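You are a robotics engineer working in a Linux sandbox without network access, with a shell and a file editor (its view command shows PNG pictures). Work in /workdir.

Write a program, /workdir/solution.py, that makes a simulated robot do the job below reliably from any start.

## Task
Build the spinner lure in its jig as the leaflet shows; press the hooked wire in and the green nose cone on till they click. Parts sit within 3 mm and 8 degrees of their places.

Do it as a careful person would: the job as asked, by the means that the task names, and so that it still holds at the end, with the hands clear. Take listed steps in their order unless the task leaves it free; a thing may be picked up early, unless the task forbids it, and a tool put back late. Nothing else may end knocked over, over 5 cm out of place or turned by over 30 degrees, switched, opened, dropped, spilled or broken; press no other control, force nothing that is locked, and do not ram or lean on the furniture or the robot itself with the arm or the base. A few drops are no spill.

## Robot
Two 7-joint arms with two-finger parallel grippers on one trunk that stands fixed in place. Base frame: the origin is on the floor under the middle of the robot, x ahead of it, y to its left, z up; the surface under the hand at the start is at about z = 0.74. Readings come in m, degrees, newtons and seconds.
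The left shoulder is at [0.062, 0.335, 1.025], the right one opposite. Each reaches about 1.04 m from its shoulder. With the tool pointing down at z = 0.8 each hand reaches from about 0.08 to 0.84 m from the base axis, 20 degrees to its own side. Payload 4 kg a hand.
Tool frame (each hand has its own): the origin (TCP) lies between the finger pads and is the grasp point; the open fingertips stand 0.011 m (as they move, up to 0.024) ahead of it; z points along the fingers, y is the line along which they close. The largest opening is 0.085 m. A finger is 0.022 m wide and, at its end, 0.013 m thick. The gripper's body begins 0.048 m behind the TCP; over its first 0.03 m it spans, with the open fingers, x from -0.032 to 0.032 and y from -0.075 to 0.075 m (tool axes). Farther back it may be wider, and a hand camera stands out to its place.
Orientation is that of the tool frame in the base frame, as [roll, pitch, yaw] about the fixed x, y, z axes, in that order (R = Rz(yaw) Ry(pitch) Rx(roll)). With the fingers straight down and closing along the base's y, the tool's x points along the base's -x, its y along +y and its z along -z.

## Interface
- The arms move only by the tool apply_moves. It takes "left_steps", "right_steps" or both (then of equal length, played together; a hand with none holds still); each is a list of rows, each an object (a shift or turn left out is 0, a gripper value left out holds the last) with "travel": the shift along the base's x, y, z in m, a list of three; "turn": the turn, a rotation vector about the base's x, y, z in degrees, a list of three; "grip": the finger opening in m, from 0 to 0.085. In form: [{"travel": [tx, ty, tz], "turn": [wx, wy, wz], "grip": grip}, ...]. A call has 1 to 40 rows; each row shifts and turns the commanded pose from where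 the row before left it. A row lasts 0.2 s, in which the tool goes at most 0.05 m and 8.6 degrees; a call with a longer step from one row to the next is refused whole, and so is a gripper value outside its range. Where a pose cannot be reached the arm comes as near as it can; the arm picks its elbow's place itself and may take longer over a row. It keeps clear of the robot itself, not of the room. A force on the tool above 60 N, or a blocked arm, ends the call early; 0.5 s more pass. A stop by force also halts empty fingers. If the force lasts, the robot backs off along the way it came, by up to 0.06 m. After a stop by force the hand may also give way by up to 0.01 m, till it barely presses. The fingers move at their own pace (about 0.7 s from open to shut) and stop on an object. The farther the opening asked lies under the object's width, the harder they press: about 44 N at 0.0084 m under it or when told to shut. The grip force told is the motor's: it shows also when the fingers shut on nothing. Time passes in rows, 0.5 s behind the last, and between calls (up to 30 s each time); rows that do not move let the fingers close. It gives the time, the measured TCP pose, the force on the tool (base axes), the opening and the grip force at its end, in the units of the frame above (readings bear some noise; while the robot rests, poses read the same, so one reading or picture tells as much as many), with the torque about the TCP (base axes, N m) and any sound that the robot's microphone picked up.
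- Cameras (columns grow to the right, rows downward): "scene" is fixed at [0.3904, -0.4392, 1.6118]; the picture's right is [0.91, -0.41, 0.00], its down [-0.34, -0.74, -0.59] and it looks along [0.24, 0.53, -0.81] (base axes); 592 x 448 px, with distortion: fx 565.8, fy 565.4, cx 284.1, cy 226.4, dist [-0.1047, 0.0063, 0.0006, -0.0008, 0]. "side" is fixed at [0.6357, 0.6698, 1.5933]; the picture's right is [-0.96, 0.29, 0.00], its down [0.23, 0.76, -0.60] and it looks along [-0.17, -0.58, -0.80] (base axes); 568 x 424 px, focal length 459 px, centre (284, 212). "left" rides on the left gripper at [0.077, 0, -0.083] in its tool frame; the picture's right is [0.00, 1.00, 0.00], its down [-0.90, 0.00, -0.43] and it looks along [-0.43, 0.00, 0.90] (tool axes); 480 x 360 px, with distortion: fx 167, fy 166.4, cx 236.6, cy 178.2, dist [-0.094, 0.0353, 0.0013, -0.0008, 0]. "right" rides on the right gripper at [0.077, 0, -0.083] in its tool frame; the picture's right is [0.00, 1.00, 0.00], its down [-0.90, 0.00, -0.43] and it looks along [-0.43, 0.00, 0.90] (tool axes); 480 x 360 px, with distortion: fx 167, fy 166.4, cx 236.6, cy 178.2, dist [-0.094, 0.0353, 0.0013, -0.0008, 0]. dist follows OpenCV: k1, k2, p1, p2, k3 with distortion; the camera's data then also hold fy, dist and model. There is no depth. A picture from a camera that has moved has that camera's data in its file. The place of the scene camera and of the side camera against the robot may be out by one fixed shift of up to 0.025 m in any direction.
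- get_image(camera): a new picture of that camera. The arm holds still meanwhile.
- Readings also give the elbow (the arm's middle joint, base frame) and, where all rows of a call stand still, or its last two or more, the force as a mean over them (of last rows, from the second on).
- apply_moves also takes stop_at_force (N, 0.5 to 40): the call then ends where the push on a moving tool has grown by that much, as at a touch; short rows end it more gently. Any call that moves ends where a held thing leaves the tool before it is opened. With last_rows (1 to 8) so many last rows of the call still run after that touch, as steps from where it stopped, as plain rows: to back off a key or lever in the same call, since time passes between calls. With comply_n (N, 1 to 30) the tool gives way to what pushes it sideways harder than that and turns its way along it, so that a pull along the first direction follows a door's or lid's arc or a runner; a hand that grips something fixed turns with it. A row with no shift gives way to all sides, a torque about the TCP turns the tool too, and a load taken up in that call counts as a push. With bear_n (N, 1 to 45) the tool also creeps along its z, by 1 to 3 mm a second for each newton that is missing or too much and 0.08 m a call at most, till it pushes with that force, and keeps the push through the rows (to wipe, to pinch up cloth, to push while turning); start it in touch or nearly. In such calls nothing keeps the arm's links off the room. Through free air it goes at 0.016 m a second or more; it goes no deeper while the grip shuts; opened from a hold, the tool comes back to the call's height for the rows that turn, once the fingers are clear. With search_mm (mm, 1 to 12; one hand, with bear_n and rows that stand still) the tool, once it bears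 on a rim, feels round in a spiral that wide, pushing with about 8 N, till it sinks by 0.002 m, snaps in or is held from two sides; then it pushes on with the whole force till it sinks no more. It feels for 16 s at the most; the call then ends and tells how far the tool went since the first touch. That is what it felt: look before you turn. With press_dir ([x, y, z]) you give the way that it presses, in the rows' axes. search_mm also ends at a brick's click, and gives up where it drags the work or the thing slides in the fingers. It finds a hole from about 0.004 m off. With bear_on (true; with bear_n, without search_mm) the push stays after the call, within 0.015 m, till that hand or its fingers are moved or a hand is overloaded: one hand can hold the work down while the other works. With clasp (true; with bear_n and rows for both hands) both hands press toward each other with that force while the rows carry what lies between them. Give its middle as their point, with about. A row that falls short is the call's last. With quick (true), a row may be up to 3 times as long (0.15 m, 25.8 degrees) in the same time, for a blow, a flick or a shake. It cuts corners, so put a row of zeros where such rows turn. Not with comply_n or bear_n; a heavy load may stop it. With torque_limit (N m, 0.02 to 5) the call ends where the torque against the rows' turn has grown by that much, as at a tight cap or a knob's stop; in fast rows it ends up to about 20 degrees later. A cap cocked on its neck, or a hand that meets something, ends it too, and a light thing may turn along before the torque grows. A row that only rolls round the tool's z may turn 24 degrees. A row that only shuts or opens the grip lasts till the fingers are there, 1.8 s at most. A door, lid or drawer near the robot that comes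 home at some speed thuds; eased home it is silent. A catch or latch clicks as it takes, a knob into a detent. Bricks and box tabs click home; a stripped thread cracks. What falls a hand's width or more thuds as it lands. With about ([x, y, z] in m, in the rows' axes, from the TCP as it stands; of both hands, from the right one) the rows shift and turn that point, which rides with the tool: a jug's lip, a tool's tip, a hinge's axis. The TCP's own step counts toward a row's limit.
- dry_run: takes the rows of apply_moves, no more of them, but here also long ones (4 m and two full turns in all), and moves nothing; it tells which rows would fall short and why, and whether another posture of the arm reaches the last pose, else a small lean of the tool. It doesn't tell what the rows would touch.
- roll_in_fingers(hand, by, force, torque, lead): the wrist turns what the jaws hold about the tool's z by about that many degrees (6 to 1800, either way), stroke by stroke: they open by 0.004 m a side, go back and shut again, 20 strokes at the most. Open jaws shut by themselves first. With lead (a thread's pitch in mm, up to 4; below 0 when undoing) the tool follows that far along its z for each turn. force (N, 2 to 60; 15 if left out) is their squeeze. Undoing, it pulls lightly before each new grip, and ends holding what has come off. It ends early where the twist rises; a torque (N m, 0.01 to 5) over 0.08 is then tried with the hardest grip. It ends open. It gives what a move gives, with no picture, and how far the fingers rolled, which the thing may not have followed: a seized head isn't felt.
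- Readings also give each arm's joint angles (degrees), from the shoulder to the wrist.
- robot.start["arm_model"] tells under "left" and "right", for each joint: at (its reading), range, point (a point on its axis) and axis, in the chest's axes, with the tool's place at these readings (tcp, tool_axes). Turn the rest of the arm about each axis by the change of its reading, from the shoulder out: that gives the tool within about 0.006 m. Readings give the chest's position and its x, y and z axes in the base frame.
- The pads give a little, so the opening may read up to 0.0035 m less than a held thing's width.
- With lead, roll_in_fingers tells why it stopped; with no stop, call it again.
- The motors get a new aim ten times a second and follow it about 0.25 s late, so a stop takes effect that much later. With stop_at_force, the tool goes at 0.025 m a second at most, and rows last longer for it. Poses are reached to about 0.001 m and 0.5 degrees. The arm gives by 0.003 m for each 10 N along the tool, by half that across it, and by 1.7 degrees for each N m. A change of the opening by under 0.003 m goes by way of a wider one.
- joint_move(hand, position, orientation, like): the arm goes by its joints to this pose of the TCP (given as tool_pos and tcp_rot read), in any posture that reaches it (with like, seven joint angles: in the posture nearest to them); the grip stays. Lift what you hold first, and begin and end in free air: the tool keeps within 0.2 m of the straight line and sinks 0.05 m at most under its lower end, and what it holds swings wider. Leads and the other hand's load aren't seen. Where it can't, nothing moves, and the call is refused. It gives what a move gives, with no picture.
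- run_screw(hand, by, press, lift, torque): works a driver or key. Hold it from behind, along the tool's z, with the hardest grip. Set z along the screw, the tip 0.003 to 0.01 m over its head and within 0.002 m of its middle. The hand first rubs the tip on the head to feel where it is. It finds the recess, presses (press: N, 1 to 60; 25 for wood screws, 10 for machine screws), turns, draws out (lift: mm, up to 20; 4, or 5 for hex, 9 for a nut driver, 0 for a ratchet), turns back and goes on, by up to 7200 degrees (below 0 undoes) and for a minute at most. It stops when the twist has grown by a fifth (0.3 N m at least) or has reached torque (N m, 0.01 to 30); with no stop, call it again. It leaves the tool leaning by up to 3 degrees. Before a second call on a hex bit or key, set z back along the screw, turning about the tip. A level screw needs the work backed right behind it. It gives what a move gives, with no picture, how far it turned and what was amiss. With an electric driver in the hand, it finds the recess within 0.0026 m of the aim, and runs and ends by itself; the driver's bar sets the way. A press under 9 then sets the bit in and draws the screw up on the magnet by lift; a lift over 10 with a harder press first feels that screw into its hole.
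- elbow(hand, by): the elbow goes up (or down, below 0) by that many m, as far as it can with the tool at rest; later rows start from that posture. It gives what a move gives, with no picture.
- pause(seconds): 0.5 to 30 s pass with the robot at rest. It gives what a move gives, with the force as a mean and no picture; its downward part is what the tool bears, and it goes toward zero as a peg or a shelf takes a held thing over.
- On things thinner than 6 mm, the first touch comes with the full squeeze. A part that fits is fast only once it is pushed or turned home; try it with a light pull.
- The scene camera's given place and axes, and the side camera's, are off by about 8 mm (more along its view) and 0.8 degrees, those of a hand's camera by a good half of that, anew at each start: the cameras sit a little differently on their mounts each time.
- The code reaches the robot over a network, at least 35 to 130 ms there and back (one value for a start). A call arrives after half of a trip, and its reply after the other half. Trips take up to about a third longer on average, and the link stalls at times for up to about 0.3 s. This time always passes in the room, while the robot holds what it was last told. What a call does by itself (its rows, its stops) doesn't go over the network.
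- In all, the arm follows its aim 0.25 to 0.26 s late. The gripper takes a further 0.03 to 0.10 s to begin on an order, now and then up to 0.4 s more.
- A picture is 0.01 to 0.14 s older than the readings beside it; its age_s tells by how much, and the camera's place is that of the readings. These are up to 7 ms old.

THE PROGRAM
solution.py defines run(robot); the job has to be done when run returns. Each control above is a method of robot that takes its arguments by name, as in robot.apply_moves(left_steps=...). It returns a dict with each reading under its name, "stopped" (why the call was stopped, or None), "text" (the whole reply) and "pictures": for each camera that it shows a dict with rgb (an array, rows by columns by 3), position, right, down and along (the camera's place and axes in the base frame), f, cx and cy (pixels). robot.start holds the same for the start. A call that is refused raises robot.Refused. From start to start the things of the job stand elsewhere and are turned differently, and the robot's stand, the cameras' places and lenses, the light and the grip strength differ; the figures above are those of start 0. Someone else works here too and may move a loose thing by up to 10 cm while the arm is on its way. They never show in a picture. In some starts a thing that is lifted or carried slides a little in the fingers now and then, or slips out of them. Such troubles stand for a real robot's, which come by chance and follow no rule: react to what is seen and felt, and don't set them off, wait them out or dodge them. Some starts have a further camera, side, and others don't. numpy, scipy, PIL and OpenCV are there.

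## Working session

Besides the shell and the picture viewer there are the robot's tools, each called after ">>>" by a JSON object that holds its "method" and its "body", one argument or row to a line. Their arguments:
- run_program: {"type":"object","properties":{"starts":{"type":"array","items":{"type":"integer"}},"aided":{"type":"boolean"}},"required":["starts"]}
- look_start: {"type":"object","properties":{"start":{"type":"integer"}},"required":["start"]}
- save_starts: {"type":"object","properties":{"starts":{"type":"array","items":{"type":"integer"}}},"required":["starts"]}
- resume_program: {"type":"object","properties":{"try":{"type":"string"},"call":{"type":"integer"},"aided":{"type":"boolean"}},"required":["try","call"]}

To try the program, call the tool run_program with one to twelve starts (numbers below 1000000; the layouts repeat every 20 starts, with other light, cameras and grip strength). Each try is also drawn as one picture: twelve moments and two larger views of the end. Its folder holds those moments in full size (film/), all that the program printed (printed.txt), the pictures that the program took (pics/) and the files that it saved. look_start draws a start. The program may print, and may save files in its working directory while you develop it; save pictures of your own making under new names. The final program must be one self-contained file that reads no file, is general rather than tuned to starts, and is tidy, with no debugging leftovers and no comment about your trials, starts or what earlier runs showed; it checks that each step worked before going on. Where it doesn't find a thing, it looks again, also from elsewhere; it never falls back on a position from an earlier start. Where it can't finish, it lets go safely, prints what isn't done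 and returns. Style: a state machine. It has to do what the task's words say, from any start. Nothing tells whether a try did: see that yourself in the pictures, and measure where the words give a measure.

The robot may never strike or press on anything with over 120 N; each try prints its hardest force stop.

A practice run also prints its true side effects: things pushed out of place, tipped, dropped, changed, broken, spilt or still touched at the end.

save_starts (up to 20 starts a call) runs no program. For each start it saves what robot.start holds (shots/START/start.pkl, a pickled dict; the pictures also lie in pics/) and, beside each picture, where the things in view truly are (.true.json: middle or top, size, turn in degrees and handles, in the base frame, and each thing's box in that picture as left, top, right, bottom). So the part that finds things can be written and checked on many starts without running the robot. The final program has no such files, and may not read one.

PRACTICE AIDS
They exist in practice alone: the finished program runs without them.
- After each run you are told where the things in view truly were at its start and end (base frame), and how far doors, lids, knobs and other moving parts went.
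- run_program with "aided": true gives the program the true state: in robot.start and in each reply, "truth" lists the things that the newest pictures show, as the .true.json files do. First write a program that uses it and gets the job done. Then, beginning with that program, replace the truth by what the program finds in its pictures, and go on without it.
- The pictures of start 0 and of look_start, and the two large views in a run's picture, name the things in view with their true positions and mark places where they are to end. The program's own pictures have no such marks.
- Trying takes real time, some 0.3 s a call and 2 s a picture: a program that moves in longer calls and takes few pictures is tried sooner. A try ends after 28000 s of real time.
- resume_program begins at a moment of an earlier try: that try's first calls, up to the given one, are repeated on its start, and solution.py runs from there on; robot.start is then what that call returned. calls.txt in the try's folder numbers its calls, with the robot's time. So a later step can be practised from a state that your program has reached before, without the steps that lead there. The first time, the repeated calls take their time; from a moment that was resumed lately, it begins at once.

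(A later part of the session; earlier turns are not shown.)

```bash
cd /workdir/runs; tail -n 32 029_start97/log.txt | cut -c1-200; echo ------; head -60 029_start100/log.txt | cut -c1-220
```

```text
    felt [ 509.  -298.7  928.4] [ 3.1 -4.1  2.9] ('', None)
slide_down:yellow bead c332 p64 t583 cpu58
    l stop  short 1.3 F [ 2.6 -4.5 -0.4] load [ 508.8 -298.1  916.8] 
check:yellow bead c337 p64 t589 cpu58
  seated [ 0.3 -0.1  0.4] tilt 0/0 False [-0.9  0.7 -0.2]
  TRUE [0.511, -0.3, 0.913] -130.0 0 jig [0.512, -0.313] -89.0
next_thing:yellow bead c339 p66 t589 cpu58
locate:nose cone c340 p66 t592 cpu58
  at [ 0.  -0.4 -0.5] tilt 0/0 yaw 0 pick
pick:nose cone c346 p68 t601 cpu60
  grasp l cost 0.1 open 31/15 head -112 tilt 38 [-5.3  0.  17.3]
  gap 14.8 [ 0.4 -0.1 -0.5]
thread:nose cone c358 p69 t617 cpu61
  shaft 3 [0.3 0.4 0. ] dir -0.8 tilt 0.0 roll -0
  load(3) [0.5 0.5 0.7] tilt 0/0 yaw 1 moved [ 0.   0.3 -0.7] [ 0. -0. -0.] gap 14.8
    felt [ 509.2 -298.9  933.8] [ 3.  -1.6  0.3] ('stopped in row 1 (left hand): it sank and bears again, or is held from two sides; the commanded pose is now th', None)
press_cone:nose cone c377 p72 t647 cpu63
  skew 14.8 true -89.0 -89.0
  skew 14.8 true -89.0 -89.0
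    l  snap short 9.9 F [ 5.2 -3.6  9. ] load [ 511.  -298.4  931.9] 
  pressed True [ 509.2 -298.9  932.4] 23.0
check:nose cone c395 p73 t664 cpu63
  seated [-0.3 -0.1  0.5] tilt 0/0 yaw 0 skew -16.0 true -105.0 [-0.5 -0.3  2. ]
check_blades:nose cone c397 p75 t664 cpu63
  seated [ 0.5 -0.2 -1.1] yaw 1 tilt 0/0 skew 5.7 true -84.0 [-0.4  0.4 -1.1]
straighten:nose cone c401 p77 t668 cpu66
check_blades:nose cone c411 p77 t683 cpu66
  seated [ 0.8 -0.4 -0.6] yaw -0 tilt 0/0 skew 3.6 true -85.0 [-0.2  0.7 -0.6]
  TRUE [0.512, -0.299, 0.935] -105.0 0 jig [0.513, -0.312] -88.0
next_thing:nose cone c415 p79 t686 cpu69
finish: c416 p79 t692 cpu69
END t698 calls 417 pics 79 {'get_image': (79, 58), 'joint_move': (128, 291), 'apply_moves': (210, 360)}
------
find_workplace:hooked wire c0 p0 t0 cpu1
  board [-0.  -2.8  0. ] 0.0 jig [-6.4  2.2 -0. ] -0.2 leaflets [array([ 0.9 , -0.05,  0.83])]
calibrate_hands:hooked wire c6 p4 t18 cpu9
  jig(12) [ 0.  -0.5 -0. ] -0.1
  places(5) hook [-0.1  0.4  0.9] dir 0.5 tilt -1.6 roll 3 | oran [ 0.1  0.3 -0.9] tilt 0/0 | bras [0.4 0.1 1.4] tilt 0/0 | red  [-0.   0.7  2.4] tilt 0/180 | prop [0.3 0.8 0.2] yaw -2 tilt 6/0 | yell [-1.1  0.   1. ] ti
  board [-0.   0.1  0. ] -0.0 holder [0.055 0.105 0.017] [7, 5]
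locate:hooked wire c26 p12 t63 cpu25
  at [-0.1  0.1  0.2] dir -0.4 tilt -0.2 roll 3 pick
pick:hooked wire c31 p14 t86 cpu26
  grasp l cost 0.1 open 28/12 head -25 tilt 0 [-5.  -0.  18.4]
  gap 12.1 [ 0.3 -1.   0.8]
hand_over:hooked wire c44 p15 t110 cpu27
  load(3) [ 0.   0.5 -0.9] dir -1.5 tilt 0.5 roll 2 moved [-1.   0.1 -0. ] [-0. -0. -0.] gap 12.1
  gap 3.0 [-0.8  0.3 -0.2]
insert:hooked wire c68 p18 t150 cpu29
  load(3) [-0.6  0.2 -1. ] dir -0.2 tilt 0.0 roll -0 moved [0.  0.  0.2] [ 0. -0. -4.] gap 3.0
  jig(2) [ 0.4 -0.5 -0. ] -0.0
    r stop snap short 4.2 F [ 0.3 -0.4  0.7] load [ 510.  -102.1  847.8] 
  !! the hooked wire has left the right hand
recover:hooked wire c89 p21 t186 cpu31
locate:hooked wire c92 p21 t201 cpu31
  at [-0.  -0.1 31.8] dir -0.1 tilt 0.0 roll -0 search
search:hooked wire c97 p23 t214 cpu32
  places(3) hook None
  places(5) hook None | oran [-0.   0.3 -0.3] tilt 0/0 | bras [0.3 0.1 1.3] tilt 0/0 | red  [-0.5  0.7  1.4] tilt 0/180 | prop [-0.   0.6  1. ] yaw -1 tilt 3/0 | yell [-0.9 -0.5  0.9] tilt 0/0 | nose [-0.  -0.2  0.4] til
  places(14) hook None
  !! the hooked wire is not to be seen
recover:hooked wire c138 p40 t310 cpu63
locate:hooked wire c138 p40 t310 cpu63
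  at None search
search:hooked wire c138 p40 t310 cpu63
  places(5) hook None | oran [-0.1  0.2 -0.6] tilt 0/0 | bras [0.2 0.2 1.3] tilt 0/0 | red  [-0.3  0.8  2.2] tilt 0/180 | prop [-0.1  0.8  1. ] yaw -1 tilt 6/0 | yell [-1.  -0.8  0.4] tilt 0/0 | nose [ 0.1 -0.4  0.1] til
  places(14) hook None
  !! the hooked wire is not to be seen
recover:hooked wire c170 p54 t390 cpu88
locate:hooked wire c170 p54 t390 cpu88
  at None search
search:hooked wire c170 p54 t390 cpu88
  places(5) hook None | oran [-0.1  0.2 -0.4] tilt 0/0 | bras [0.2 0.1 1.2] tilt 0/0 | red  [-0.2  0.7  1.8] tilt 0/180 | prop [0.  0.4 0.8] yaw -2 tilt 4/0 | yell [-0.9 -0.4  0.9] tilt 0/0 | nose [-0.  -0.3  0.5] tilt 0
  places(14) hook None
  !! the hooked wire is not to be seen
recover:hooked wire c202 p68 t469 cpu113
locate:hooked wire c202 p68 t469 cpu113
  at None search
search:hooked wire c202 p68 t469 cpu113
  places(5) hook None | oran [-0.1  0.2 -0.7] tilt 0/0 | bras [0.2 0.1 1.1] tilt 0/0 | red  [-0.5  0.8  1.3] tilt 0/180 | prop [-0.4  0.4  1. ] yaw -1 tilt 4/0 | yell [-0.9 -0.7  0.6] tilt 0/0 | nose [ 0.1 -0.3  0.2] til
  places(14) hook None
  !! the hooked wire is not to be seen
give_up:hooked wire c234 p82 t544 cpu135
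END t544 calls 234 pics 82 {'get_image': (82, 58), 'joint_move': (117, 309), 'apply_moves': (35, 41)}
```

```bash
cd /workdir/dev; cat a_base.py b_motion.py
```

```text
import contextlib
import copy
import itertools

import numpy as np
import cv2
from scipy import ndimage
from scipy.optimize import least_squares
from scipy.spatial.transform import Rotation

MM = 0.001
EX, EY, UP = np.eye(3)


class Trouble(Exception):
    """A step did not work; the state machine decides how to go on."""


class NoWay(Trouble):
    """An arm has no free way to a pose, and has not moved."""


# ------------------------------------------------------------------ geometry

def unit(v):
    v = np.asarray(v, float)
    return v / np.maximum(np.linalg.norm(v, axis=-1, keepdims=True), 1e-12)


def norm(v):
    return np.linalg.norm(v, axis=-1)


def turn(axis, degrees):
    return Rotation.from_rotvec(unit(axis) * np.radians(degrees)).as_matrix()


def rotvec(v):
    return cv2.Rodrigues(np.asarray(v, float))[0]


def turn_between(start, end):
    """The rotation vector, in degrees, that takes one orientation to another."""
    return Rotation.from_matrix(end @ start.T).as_rotvec(degrees=True)


def angle(a, b):
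    return np.degrees(np.arccos(np.clip(np.sum(unit(a) * unit(b), -1), -1, 1)))


def swing(a, b):
    """The smallest rotation that takes direction a to direction b."""
    axis = np.cross(a, b)
    return turn(axis if norm(axis) > 1e-9 else across(a), angle(a, b))


def across(v):
    return unit(np.cross(v, EX if abs(unit(v)[0]) < 0.8 else EY))


def level(heading):
    return np.array([np.cos(np.radians(heading)), np.sin(np.radians(heading)), 0.0])


def bearing(heading, slant):
    """The direction that leans from straight up toward a heading."""
    return level(heading) * np.sin(np.radians(slant)) + UP * np.cos(np.radians(slant))


def heading_of(v):
    return np.degrees(np.arctan2(v[1], v[0]))


def frame(z, x):
    """Axes with this z, and with x as near as may be to the one given."""
    z = unit(z)
    y = unit(np.cross(z, x))
    return np.column_stack([np.cross(y, z), y, z])


def leaning(heading, tilt):
    """Tool axes with the fingers leaning toward a heading and the camera on that side."""
    return turn(UP, heading) @ turn(EY, -tilt) @ np.diag([1.0, -1.0, -1.0])


class Pose:
    def __init__(self, p, R=None):
        self.p = np.array(p, float)
        self.R = np.eye(3) if R is None else np.array(R, float)

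    def __matmul__(self, other):
        return Pose(self.out(other.p), self.R @ other.R)

    def inv(self):
        return Pose(-self.p @ self.R, self.R.T)

    def out(self, points):
        return np.asarray(points) @ self.R.T + self.p

    def into(self, points):
        return (np.asarray(points) - self.p) @ self.R

    def moved(self, shift):
        return Pose(self.p + shift, self.R)

    def nudged(self, step):
        """Shifted and turned about its own origin, both along the outer axes."""
        return Pose(self.p + step[:3], rotvec(step[3:6]) @ self.R)

    @property
    def x(self):
        return self.R[:, 0]

    @property
    def y(self):
        return self.R[:, 1]

    @property
    def z(self):
        return self.R[:, 2]


# ---------------------------------------------------------------- kinematics

WIDEST, ALL_ROUND = 0.085, range(-180, 180, 20)
LENS, LENS_DIP = Pose([0.077, 0, -0.083], frame([-0.43, 0, 0.903], EY)), 25.5
HAND_BALLS = np.array(
    [[0, y, -0.05, 0.027] for y in (-0.05, 0.05)]
    + [[0, y, -0.072, 0.036] for y in (-0.02, 0.02)]
    + [[0, 0, z, 0.047] for z in (-0.11, -0.15, -0.19, -0.23, -0.27)]
    + [[0.079, 0, -0.092, 0.024], [0.055, 0, -0.115, 0.018], [-0.058, 0, -0.10, 0.025]]
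    + [[0.058, y, -0.165, 0.028] for y in (-0.028, 0.028)])


def tip_reach(gap):
    """How far the fingertips stand ahead of the TCP at an opening."""
    return np.interp(gap, [0, 0.02, 0.04, 0.06, 0.085], [0.024, 0.0235, 0.022, 0.0185, 0.011])


def hand_balls(gap):
    """Balls (x, y, z, radius) in the tool frame that cover the hand, the first four its fingers' ends."""
    fingers = [[0, side * (gap / 2 + out), tip_reach(gap) - back, radius]
               for back, out, radius in ((0.009, 0.005, 0.012), (0.027, 0.006, 0.013), (0.052, 0.012, 0.018))
               for side in (-1, 1)]
    return np.vstack([fingers, HAND_BALLS])


def finger_boxes(gap):
    """The middles of both fingers' ends in the tool frame, and their half size."""
    return (np.array([[0, side * (gap / 2 + 0.0065), tip_reach(gap) - 0.02] for side in (-1, 1)]),
            np.array([0.011, 0.0065, 0.02]))


def spin(axis, angles):
    """Rotations by many angles (radians) about one axis."""
    k = np.cross(np.eye(3), axis)
    angles = np.asarray(angles)[..., None, None]
    return np.eye(3) + np.sin(angles) * k + (1 - np.cos(angles)) * (k @ k)


def zyz(R, sign):
    return (np.arctan2(sign * R[..., 1, 2], sign * R[..., 0, 2]),
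            sign * np.arccos(np.clip(R[..., 2, 2], -1, 1)),
            np.arctan2(sign * R[..., 2, 1], -sign * R[..., 2, 0]))


class Kinematics:
    """One arm: where its links are at given joint angles, and which angles reach a pose."""

    def __init__(self, model, chest):
        self.at = np.array(model["at"])
        self.low, self.high = np.array(model["range"]).T
        self.points = chest.out(model["point"])
        self.axes = unit(np.array(model["axis"]) @ chest.R.T)
        x, _, z = np.array(model["tool_axes"])
        self.tool = chest @ Pose(model["tcp"], frame(z, x))
        points, axes, tcp, R = (a[0] for a in self.forward(np.zeros(7)))
        self.signs = np.sign([a[2] if i % 2 == 0 else a[1] for i, a in enumerate(axes)])
        self.shoulder = np.array([*points[0, :2], points[1, 2]])
        self.upper, self.fore, self.hand = np.diff([*points[[1, 3, 5], 2], tcp[2]])
        self.upright = R

    def forward(self, q):
        q = np.atleast_2d(q)
        R, p = np.tile(np.eye(3), (len(q), 1, 1)), np.zeros((len(q), 3))
        points, axes = [], []
        for point, axis, change in zip(self.points, self.axes, np.radians(q - self.at).T):
            points.append(R @ point + p)
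            axes.append(R @ axis)
            R = R @ spin(axis, change)
            p = points[-1] - R @ point
        return np.stack(points, 1), np.stack(axes, 1), R @ self.tool.p + p, R @ self.tool.R

    def pose(self, q):
        _, _, p, R = self.forward(q)
        return Pose(p[0], R[0])

    def balls(self, q, carried):
        """Balls that cover the arm and what it carries, for each row of joint angles."""
        points, _, p, R = self.forward(q)
        links = [points[:, a] + t * (points[:, a + 2] - points[:, a])
                 for a in (1, 3) for t in (0.2, 0.4, 0.6, 0.8, 1.0)]
        centres = np.concatenate([p[:, None] + carried[:, :3] @ R.transpose(0, 2, 1), np.stack(links, 1)], 1)
        return centres, np.r_[carried[:, 3], np.full(len(links), 0.06)]

    def postures(self, pose):
        """Joint angles that about reach a pose, with a cost for each, the easiest first."""
        reach = pose.p - self.hand * pose.z - self.shoulder
        length = norm(reach)
        bend = (length ** 2 - self.upper ** 2 - self.fore ** 2) / (2 * self.upper * self.fore)
        if not -0.75 < bend < 0.92:
            return np.zeros((0, 7)), np.zeros(0)
        bend = np.arccos(bend)
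        swivel = np.arange(-80.0, 81.0, 8.0)
        along = (self.upper ** 2 - self.fore ** 2 + length ** 2) / (2 * length)
        raised = spin(unit(reach), np.radians(swivel)) @ frame(reach, UP)[:, 0]
        elbow = along * unit(reach) + np.sqrt(self.upper ** 2 - along ** 2) * raised
        hinge = unit(np.cross(elbow, reach))
        upper = np.stack([np.cross(hinge, unit(elbow)), hinge, unit(elbow)], -1)
        wrist = (upper @ spin(EY, bend)).transpose(0, 2, 1) @ pose.R @ self.upright.T
        q = np.vstack([np.stack([*zyz(upper, 1), np.full(len(swivel), bend), *zyz(wrist, sign)], -1)
                       for sign in (1, -1)])
        q = np.degrees(q) * self.signs
        margin = np.minimum(q - self.low, self.high - q)
        outward = -20 * np.sign(self.shoulder[1])
        cost = (np.sum(np.clip(1 - margin / 35, 0, None) ** 2, 1) * 3
                + 3 * np.clip(1 - np.abs(q[:, 5]) / 35, 0, None) ** 2
                + 2 * np.clip(1 - np.abs(q[:, 1]) / 20, 0, None) ** 2
                + ((np.tile(swivel, 2) - outward) / 60) ** 2)
        order = [i for i in np.argsort(cost) if margin[i].min() > 7]
        return q[order], cost[order]

    def refined(self, q, pose):
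        """The joint angles near q that reach the pose exactly, or None."""
        q = np.array(q, float)
        for _ in range(12):
            points, axes, p, R = (a[0] for a in self.forward(q))
            error = np.r_[pose.p - p, 0.3 * np.radians(turn_between(R, pose.R))]
            if norm(error) < 0.3 * MM:
                return q if np.all((q > self.low + 3) & (q < self.high - 3)) else None
            J = np.vstack([np.cross(axes, p - points).T, 0.3 * axes.T])
            q += np.degrees(J.T @ np.linalg.solve(J @ J.T + 1e-4 * np.eye(6), error))
        return None


# ------------------------------------------------------------------ obstacles

def box_distance(local, half):
    over = np.abs(local) - half
    return norm(np.maximum(over, 0)) + np.minimum(over.max(-1), 0)


def behind_box(eye, points, pose, half):
    """Which points a box hides from an eye."""
    start, way = pose.into(eye), (points - eye) @ pose.R + 1e-9
    ends = (-half - start) / way, (half - start) / way
    return np.maximum(np.minimum(*ends).max(-1), 0) < np.minimum(np.maximum(*ends).min(-1), 1)


def balls_at(pose, balls):
    return np.column_stack([pose.out(balls[:, :3]), balls[:, 3]])


class Room:
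    """What the arms have to keep clear of: the table, and boxes that stand on it."""

    def __init__(self, table_z):
        self.table_z = table_z
        self.boxes, self.screens = {}, {}

    def put(self, name, pose, size):
        self.boxes[name] = (pose, np.asarray(size) / 2)

    def distances(self, points, skip=()):
        """How far points are from the table and from each box."""
        return [points[..., 2] - self.table_z] + [box_distance(pose.into(points), half)
                                                  for name, (pose, half) in self.boxes.items() if name not in skip]

    def distance(self, points, skip=()):
        return np.min(self.distances(points, skip), 0)

    def near(self, point, within):
        """The room with no more than its solid things near a point."""
        room = copy.copy(self)
        room.boxes = {name: (pose, half) for name, (pose, half) in self.boxes.items()
                      if name != "parts" and box_distance(pose.into(point), half) < within}
        return room

    def hides(self, eye, point):
        """Whether a point lies behind the jig or the board's wooden block."""
        return any(behind_box(eye, point, pose, half) and box_distance(pose.into(point), half) > 0
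                   for name, (pose, half) in self.boxes.items() if name in ("plate", "block", "holder"))

    def put_screens(self, poses, size):
        """Replace the boxes that also block the cameras' view."""
        solids = {name: box for name, box in self.boxes.items() if name not in self.screens}
        self.screens = {f"screen {number}": (pose, size / 2) for number, pose in enumerate(poses)}
        self.boxes = solids | self.screens


# --------------------------------------------------------------------- motion

class Arm:
    """One arm with its gripper: planned moves, straight moves and the latest readings."""

    def __init__(self, robot, side, room):
        start = robot.start
        self.robot, self.side, self.room, self.other = robot, side, room, None
        chest = Pose(start["chest position"], np.array(start["chest axes"]).T)
        self.kin = Kinematics(start["arm_model"][side], chest)
        self.thing, self.held, self.width, self.dropped = None, None, 0, False
        self.lens, self.open_view, self.sounds = LENS, None, []
        self.read(start)
        self.aim = self.pose

    def read(self, reply):
        side = self.side
        self.reply = reply
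        self.sounds.append(str(reply.get("heard")))
        self.dropped |= "left the tool" in str(reply.get("stopped"))
        self.pose = Pose(reply[side + "_tool_pos"],
                         Rotation.from_euler("xyz", reply[side + "_tcp_rot"], degrees=True).as_matrix())
        self.q = np.array(reply[side + "_joint angles"])
        self.gap = reply[side + "_finger_gap"]
        self.force = np.array(reply[side + "_wrist_force"])
        return reply

    def imagined(self, q, gap):
        """This arm, with empty fingers, at other joint angles."""
        arm = copy.copy(self)
        arm.q, arm.gap, arm.thing = q, gap, None
        return arm

    def hold(self, pose):
        """Note that the held thing is now at this pose."""
        self.held = self.pose.inv() @ pose

    @property
    def load(self):
        """Where the held thing is."""
        return self.pose @ self.held

    def tool_for(self, pose):
        """The tool's pose that puts the held thing at a pose."""
        return pose @ self.held.inv()

    def balls(self, q, gap=None):
        carried = [] if self.thing is None else [balls_at(self.held, self.thing.balls[::3])]
        return self.kin.balls(q, np.vstack([hand_balls(self.gap if gap is None else gap), *carried]))

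    def shape(self):
        """Balls that cover this arm where it now is, and boxes for its fingers' ends."""
        centres, radii = self.kin.balls(self.q, hand_balls(self.gap)[4:])
        middles, half = finger_boxes(self.gap)
        return (np.column_stack([centres[0] + self.pose.p - self.kin.pose(self.q).p, radii]),
                [(self.pose @ Pose(middle), half + 1.2 * MM) for middle in middles])

    def clearances(self, q, gap=None, reaching=False):
        """The room left to each obstacle at each row of joint angles; reaching, the hand may go among the parts."""
        centres, radii = self.balls(q, gap)
        others, other_radii = self.other.balls(self.other.q)
        to_arm = (norm(centres[:, :, None] - others[0]) - other_radii).min(-1) - 0.01
        posts = ([-0.02, 0], 2.0, 0.06), (self.kin.shoulder[:2], 1.0, 0.06), (self.other.kin.shoulder[:2], 1.13, 0.085)
        to_post = np.min([norm(centres[..., :2] - foot) - radius + (centres[..., 2] > top) for foot, top, radius in posts], 0)
        to_room = self.room.distances(centres, ("parts",) if reaching else ())
        return (np.stack([to_arm, to_post, *to_room], 1) - radii)[..., 4 * reaching:].min(-1)

    def clearance(self, q, gap=None, reaching=False):
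        return self.clearances(q, gap, reaching).min()

    def posture(self, pose, margin=0.008, near=None, gap=None):
        """The easiest free posture for a pose, and its cost; (None, inf) where there is none."""
        options, costs = self.kin.postures(pose)
        if near is not None and len(options):
            costs = costs + norm(options - near) / 120
        for i in np.argsort(costs)[:12]:
            q = self.kin.refined(options[i], pose)
            if q is not None and self.clearance(q, gap) > margin:
                return q, costs[i]
        return None, np.inf

    def is_free(self, way, goal, margin, widest=np.inf):
        """Whether a piece of the way to a goal keeps a margin to all things, and within a width of the straight line.

        Near the way's ends the margin is no more than the room that there is.
        """
        q = np.vstack([self.q, goal] + [np.linspace(a, b, 3 + int(np.abs(b - a).max() / 2)) for a, b in zip(way, way[1:])])
        tcp = self.kin.forward(q)[2]
        if norm((tcp[:, None] - np.linspace(tcp[0], tcp[1], 20))[..., :2]).min(1).max() > widest:
            return False
        free, needed = self.clearances(q), margin
        for end in (0, 1):
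            far = norm(tcp - tcp[end])[:, None]
            needed = np.minimum(needed, free[end] + 0.1 * far + np.clip(-free[end], 0, 0.5 * far) - 0.003)
        return bool(np.all(free > needed))

    def detours(self, goal):
        """Lists of joint angles to pass through on the way to a goal, the plainest first."""
        start, end = self.kin.pose(self.q).p, self.kin.pose(goal).p

        def via(share, rise, back):
            q, place = self.q + share * (goal - self.q), start + share * (end - start)
            axes, inward = self.kin.pose(q).R, unit((self.kin.shoulder - place) * [1, 1, 0]) * (self.thing is None)
            return self.kin.refined(q, Pose(place + rise * (UP + 0.4 * inward) - back * axes[:, 2], axes))

        yield []
        for room in (0, 0.04, 0.08, 0.14, 0.22):
            for shares in ([0.5], [0], [1], [0, 1], [0.25, 0.5, 0.75], [0, 0.25, 0.5, 0.75, 1]):
                for back in (0, room):
                    stops = [via(share, room - back, back) for share in shares]
                    if all(q is not None for q in stops):
                        yield stops

    def explore(self, goal, margin):
        """Grow trees of free joint moves from here and from the goal. Gives the way by which they meet, or None."""
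        random, trees = np.random.default_rng(0), ([[self.q]], [[goal]])
        for step in range(1500):
            tree, other = trees[step % 2], trees[1 - step % 2]
            way = tree[random.integers(len(tree))]
            q = np.clip(way[-1] + random.normal(0, random.choice([4, 10, 25]), 7), self.kin.low + 8, self.kin.high - 8)
            if self.clearance(q) > 0 and self.is_free([way[-1], q], goal, margin):
                tree.append([*way, q])
                rest = min(other, key=lambda rest: norm(rest[-1] - q))
                if self.is_free([q, rest[-1]], goal, margin):
                    return [*way, q, *rest[::-1]][::-1 if step % 2 else 1]
        return None

    def route(self, goal, margin):
        """Joint angles to pass through on a free way to the goal. A load is not swung wide if that can be helped."""
        for widest in (np.inf,) if self.thing is None else (0.05, np.inf):
            for stops in self.detours(goal):
                if self.is_free([self.q, *stops, goal], goal, margin, widest):
                    return [*stops, goal]
        for margin in (margin, 0.01):
            way, stops = self.explore(goal, margin), []
            while way and len(way) > 1:
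                skip = next((i for i in range(len(way) - 1, 1, -1) if self.is_free([way[0], way[i]], goal, margin)), 1)
                way = way[skip:]
                stops.append(way[0])
            if stops:
                return stops
        raise NoWay(f"the {self.side} arm has no free way")

    def go(self, pose, q=None, margin=0.025):
        """Go to a pose by the joints, along a way that is free."""
        if q is None:
            q, _ = self.posture(pose, near=self.q)
        if q is None:
            raise NoWay(f"the {self.side} arm does not reach {np.round(pose.p, 3)}")
        stops = self.route(q, margin)
        for stop in stops:
            self.joint_leg(stop, pose if stop is stops[-1] else self.kin.pose(stop))

    def carry(self, pose, q):
        """Take a small load to a pose, keeping it low over the table for the level part of the way."""
        goal = (pose @ self.held).p
        way = (self.load.p - goal) * [1, 1, 0]
        if norm(way) > 0.15:
            low = pose.moved(0.11 * unit(way) + (self.room.table_z + 0.08 - goal[2]) * UP)
            low_q = self.kin.refined(q, low)
            if low_q is not None and self.clearance(low_q) > 0.012:
                with contextlib.suppress(NoWay):
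                    self.go(low, low_q, 0.012)
        self.go(pose, q)

    def go_cheapest(self, options, margin, suits=lambda q, pose: True):
        """Go to the cheapest of some poses, each given with a cost. Gives that pose, or None if there is no way."""
        ranked, blocked = [], 0
        for cost, pose in options:
            postures, costs = self.kin.postures(pose)
            if len(costs):
                ranked.append((cost + (costs + norm(postures - self.q) / 120).min(), pose))
        for _, pose in sorted(ranked, key=lambda option: option[0])[:150]:
            q, _ = self.posture(pose, margin, self.q)
            if q is not None and suits(q, pose) and blocked < 6:
                try:
                    self.go(pose, q)
                    return pose
                except NoWay:
                    blocked += 1
        return None

    def joint_leg(self, q, pose, depth=0):
        """One joint move, halved where the tool would stray far from a straight line."""
        tcp = self.kin.forward(self.q + np.linspace(0, 1, 9)[:, None] * (q - self.q))[2]
        strays = norm(tcp - np.linspace(tcp[0], tcp[-1], 9)).max() > 0.15
        sinks = tcp[:, 2].min() < min(tcp[0, 2], tcp[-1, 2]) - 0.035
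        if depth >= 3 or not (strays or sinks):
            try:
                reply = self.read(self.robot.joint_move(
                    hand=self.side, position=pose.p.tolist(), like=q.tolist(),
                    orientation=Rotation.from_matrix(pose.R).as_euler("xyz", degrees=True).tolist()))
                self.aim = self.pose if reply["stopped"] else pose
                if norm(self.pose.p - pose.p) > 0.01:
                    raise Trouble(f"the {self.side} arm was stopped: {reply['stopped']}")
                return
            except self.robot.Refused as refusal:
                if depth >= 3:
                    raise Trouble(f"the {self.side} arm's move was refused: {refusal}")
        middle = (self.q + q) / 2
        self.joint_leg(middle, self.kin.pose(middle), depth + 1)
        self.joint_leg(q, pose, depth + 1)

    def rows(self, rows, **options):
        try:
            return self.read(self.robot.apply_moves(**{self.side + "_steps": rows}, **options))
        except self.robot.Refused as refusal:
            raise Trouble(f"the {self.side} arm's move was refused: {refusal}")

    def line(self, pose, step=0.03, **options):
        """Go straight to a pose. Tells whether the move was stopped on the way."""
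        shift, rotation = pose.p - self.aim.p, turn_between(self.aim.R, pose.R)
        count = int(min(40, max(1, np.ceil(norm(shift) / step), np.ceil(norm(rotation) / 6))))
        reply = self.rows([{"travel": (shift / count).tolist(), "turn": (rotation / count).tolist()}] * count,
                          **options)
        arrived = not reply["stopped"] and norm(self.pose.p - pose.p) < 0.012
        self.aim = pose if arrived else self.pose
        return not arrived

    def shift(self, by, step=0.03, **options):
        return self.line(self.aim.moved(by), step, **options)

    def creep(self, pose, step, forces=(3.5, 5)):
        """Go straight to a pose, pushing with no more than each force in turn. Tells whether the tool got there."""
        return any(not self.line(pose, step, stop_at_force=force) for force in forces)

    def settle(self, pose, within=0.4 * MM, tries=4):
        """Correct the aim till the tool is measured to be at a pose."""
        for _ in range(tries):
            rotation = turn_between(self.pose.R, pose.R)
            if norm(pose.p - self.pose.p) < within and norm(rotation) < 0.6:
                return
            self.line(self.aim.nudged([*(pose.p - self.pose.p), *np.radians(rotation) * (norm(rotation) > 0.3)]))

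    def feel_down(self):
        """Bear down lightly, feel round till the load sinks, follow it down, and take the push off again."""
        self.rows([{}], bear_n=4, search_mm=3, press_dir=[0, 0, -1])
        self.aim = self.pose
        self.shift(0.0003 * max(self.force[2], 0) * UP)

    def grip(self, opening):
        self.rows([{"grip": float(np.clip(opening, 0, WIDEST))}])

    def take(self, thing, pose, narrowest, widest):
        """Shut the fingers on a thing at this pose, whose width in the grip should lie between two bounds."""
        self.grip(0)
        self.thing, self.held = thing, thing.gripped(self.pose.inv() @ pose, self.gap)
        self.width, self.dropped = max(self.gap, narrowest), False
        if not max(narrowest - 0.002, 0.5 * narrowest - 0.0007) < self.gap < widest + 0.002:
            raise Trouble(f"the {self.side} hand has no proper hold of the {thing.name}")

    def has_hold(self):
        return self.thing is not None and not self.dropped and self.gap > 0.6 * self.width - 0.0008

    def check_hold(self):
        if not self.has_hold():
            raise Trouble(f"the {self.thing.name} has left the {self.side} hand")

    def release(self, opening):
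        self.grip(opening)
        self.thing = None

    def rise(self):
        """Go straight up till the hand is well clear of the room."""
        for _ in range(5):
            centres, radii = self.balls(self.q)
            if (self.room.distance(centres) - radii).min() > 0.015 or self.shift(0.03 * UP, stop_at_force=6):
                return

    def look(self):
        view = View(self.robot.get_image(camera=self.side)["pictures"][self.side], self)
        if self.open_view is None:
            self.open_view = view
        return view

    def look_at(self, points, distances, headings, slants, rises=(5, 18, -8)):
        """A list with a picture of some points, empty where the arm can take none.

        The camera looks toward a heading, a slant off straight down, and has the first point
        a rise above the picture's middle. What is listed first is preferred.
        """
        if self.gap < WIDEST - 0.004:
            self.grip(WIDEST)
        points, hand, options = np.atleast_2d(points), hand_balls(WIDEST), []
        for ranked in itertools.product(*map(enumerate, (distances, headings, slants, rises))):
            ranks, (distance, heading, slant, rise) = zip(*ranked)
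            axes = leaning(heading, slant + LENS_DIP - rise)
            eye = points[0] + distance * bearing(heading + 180, slant)
            tool = Pose(eye - axes @ self.lens.p, axes)
            free = (self.room.distance(tool.out(hand[:, :3])) - hand[:, 3]).min()
            if free > 0.01 and self.open_view.from_tool(tool).sees(points, 8).all():
                cost = np.dot(ranks, [1, 0.5 * (headings is not ALL_ROUND), 0.8, 0.2]) + 4 * self.room.hides(eye, points[0])
                options.append((cost, tool))
        return [self.look()] if self.go_cheapest(options, 0.01) else []
```

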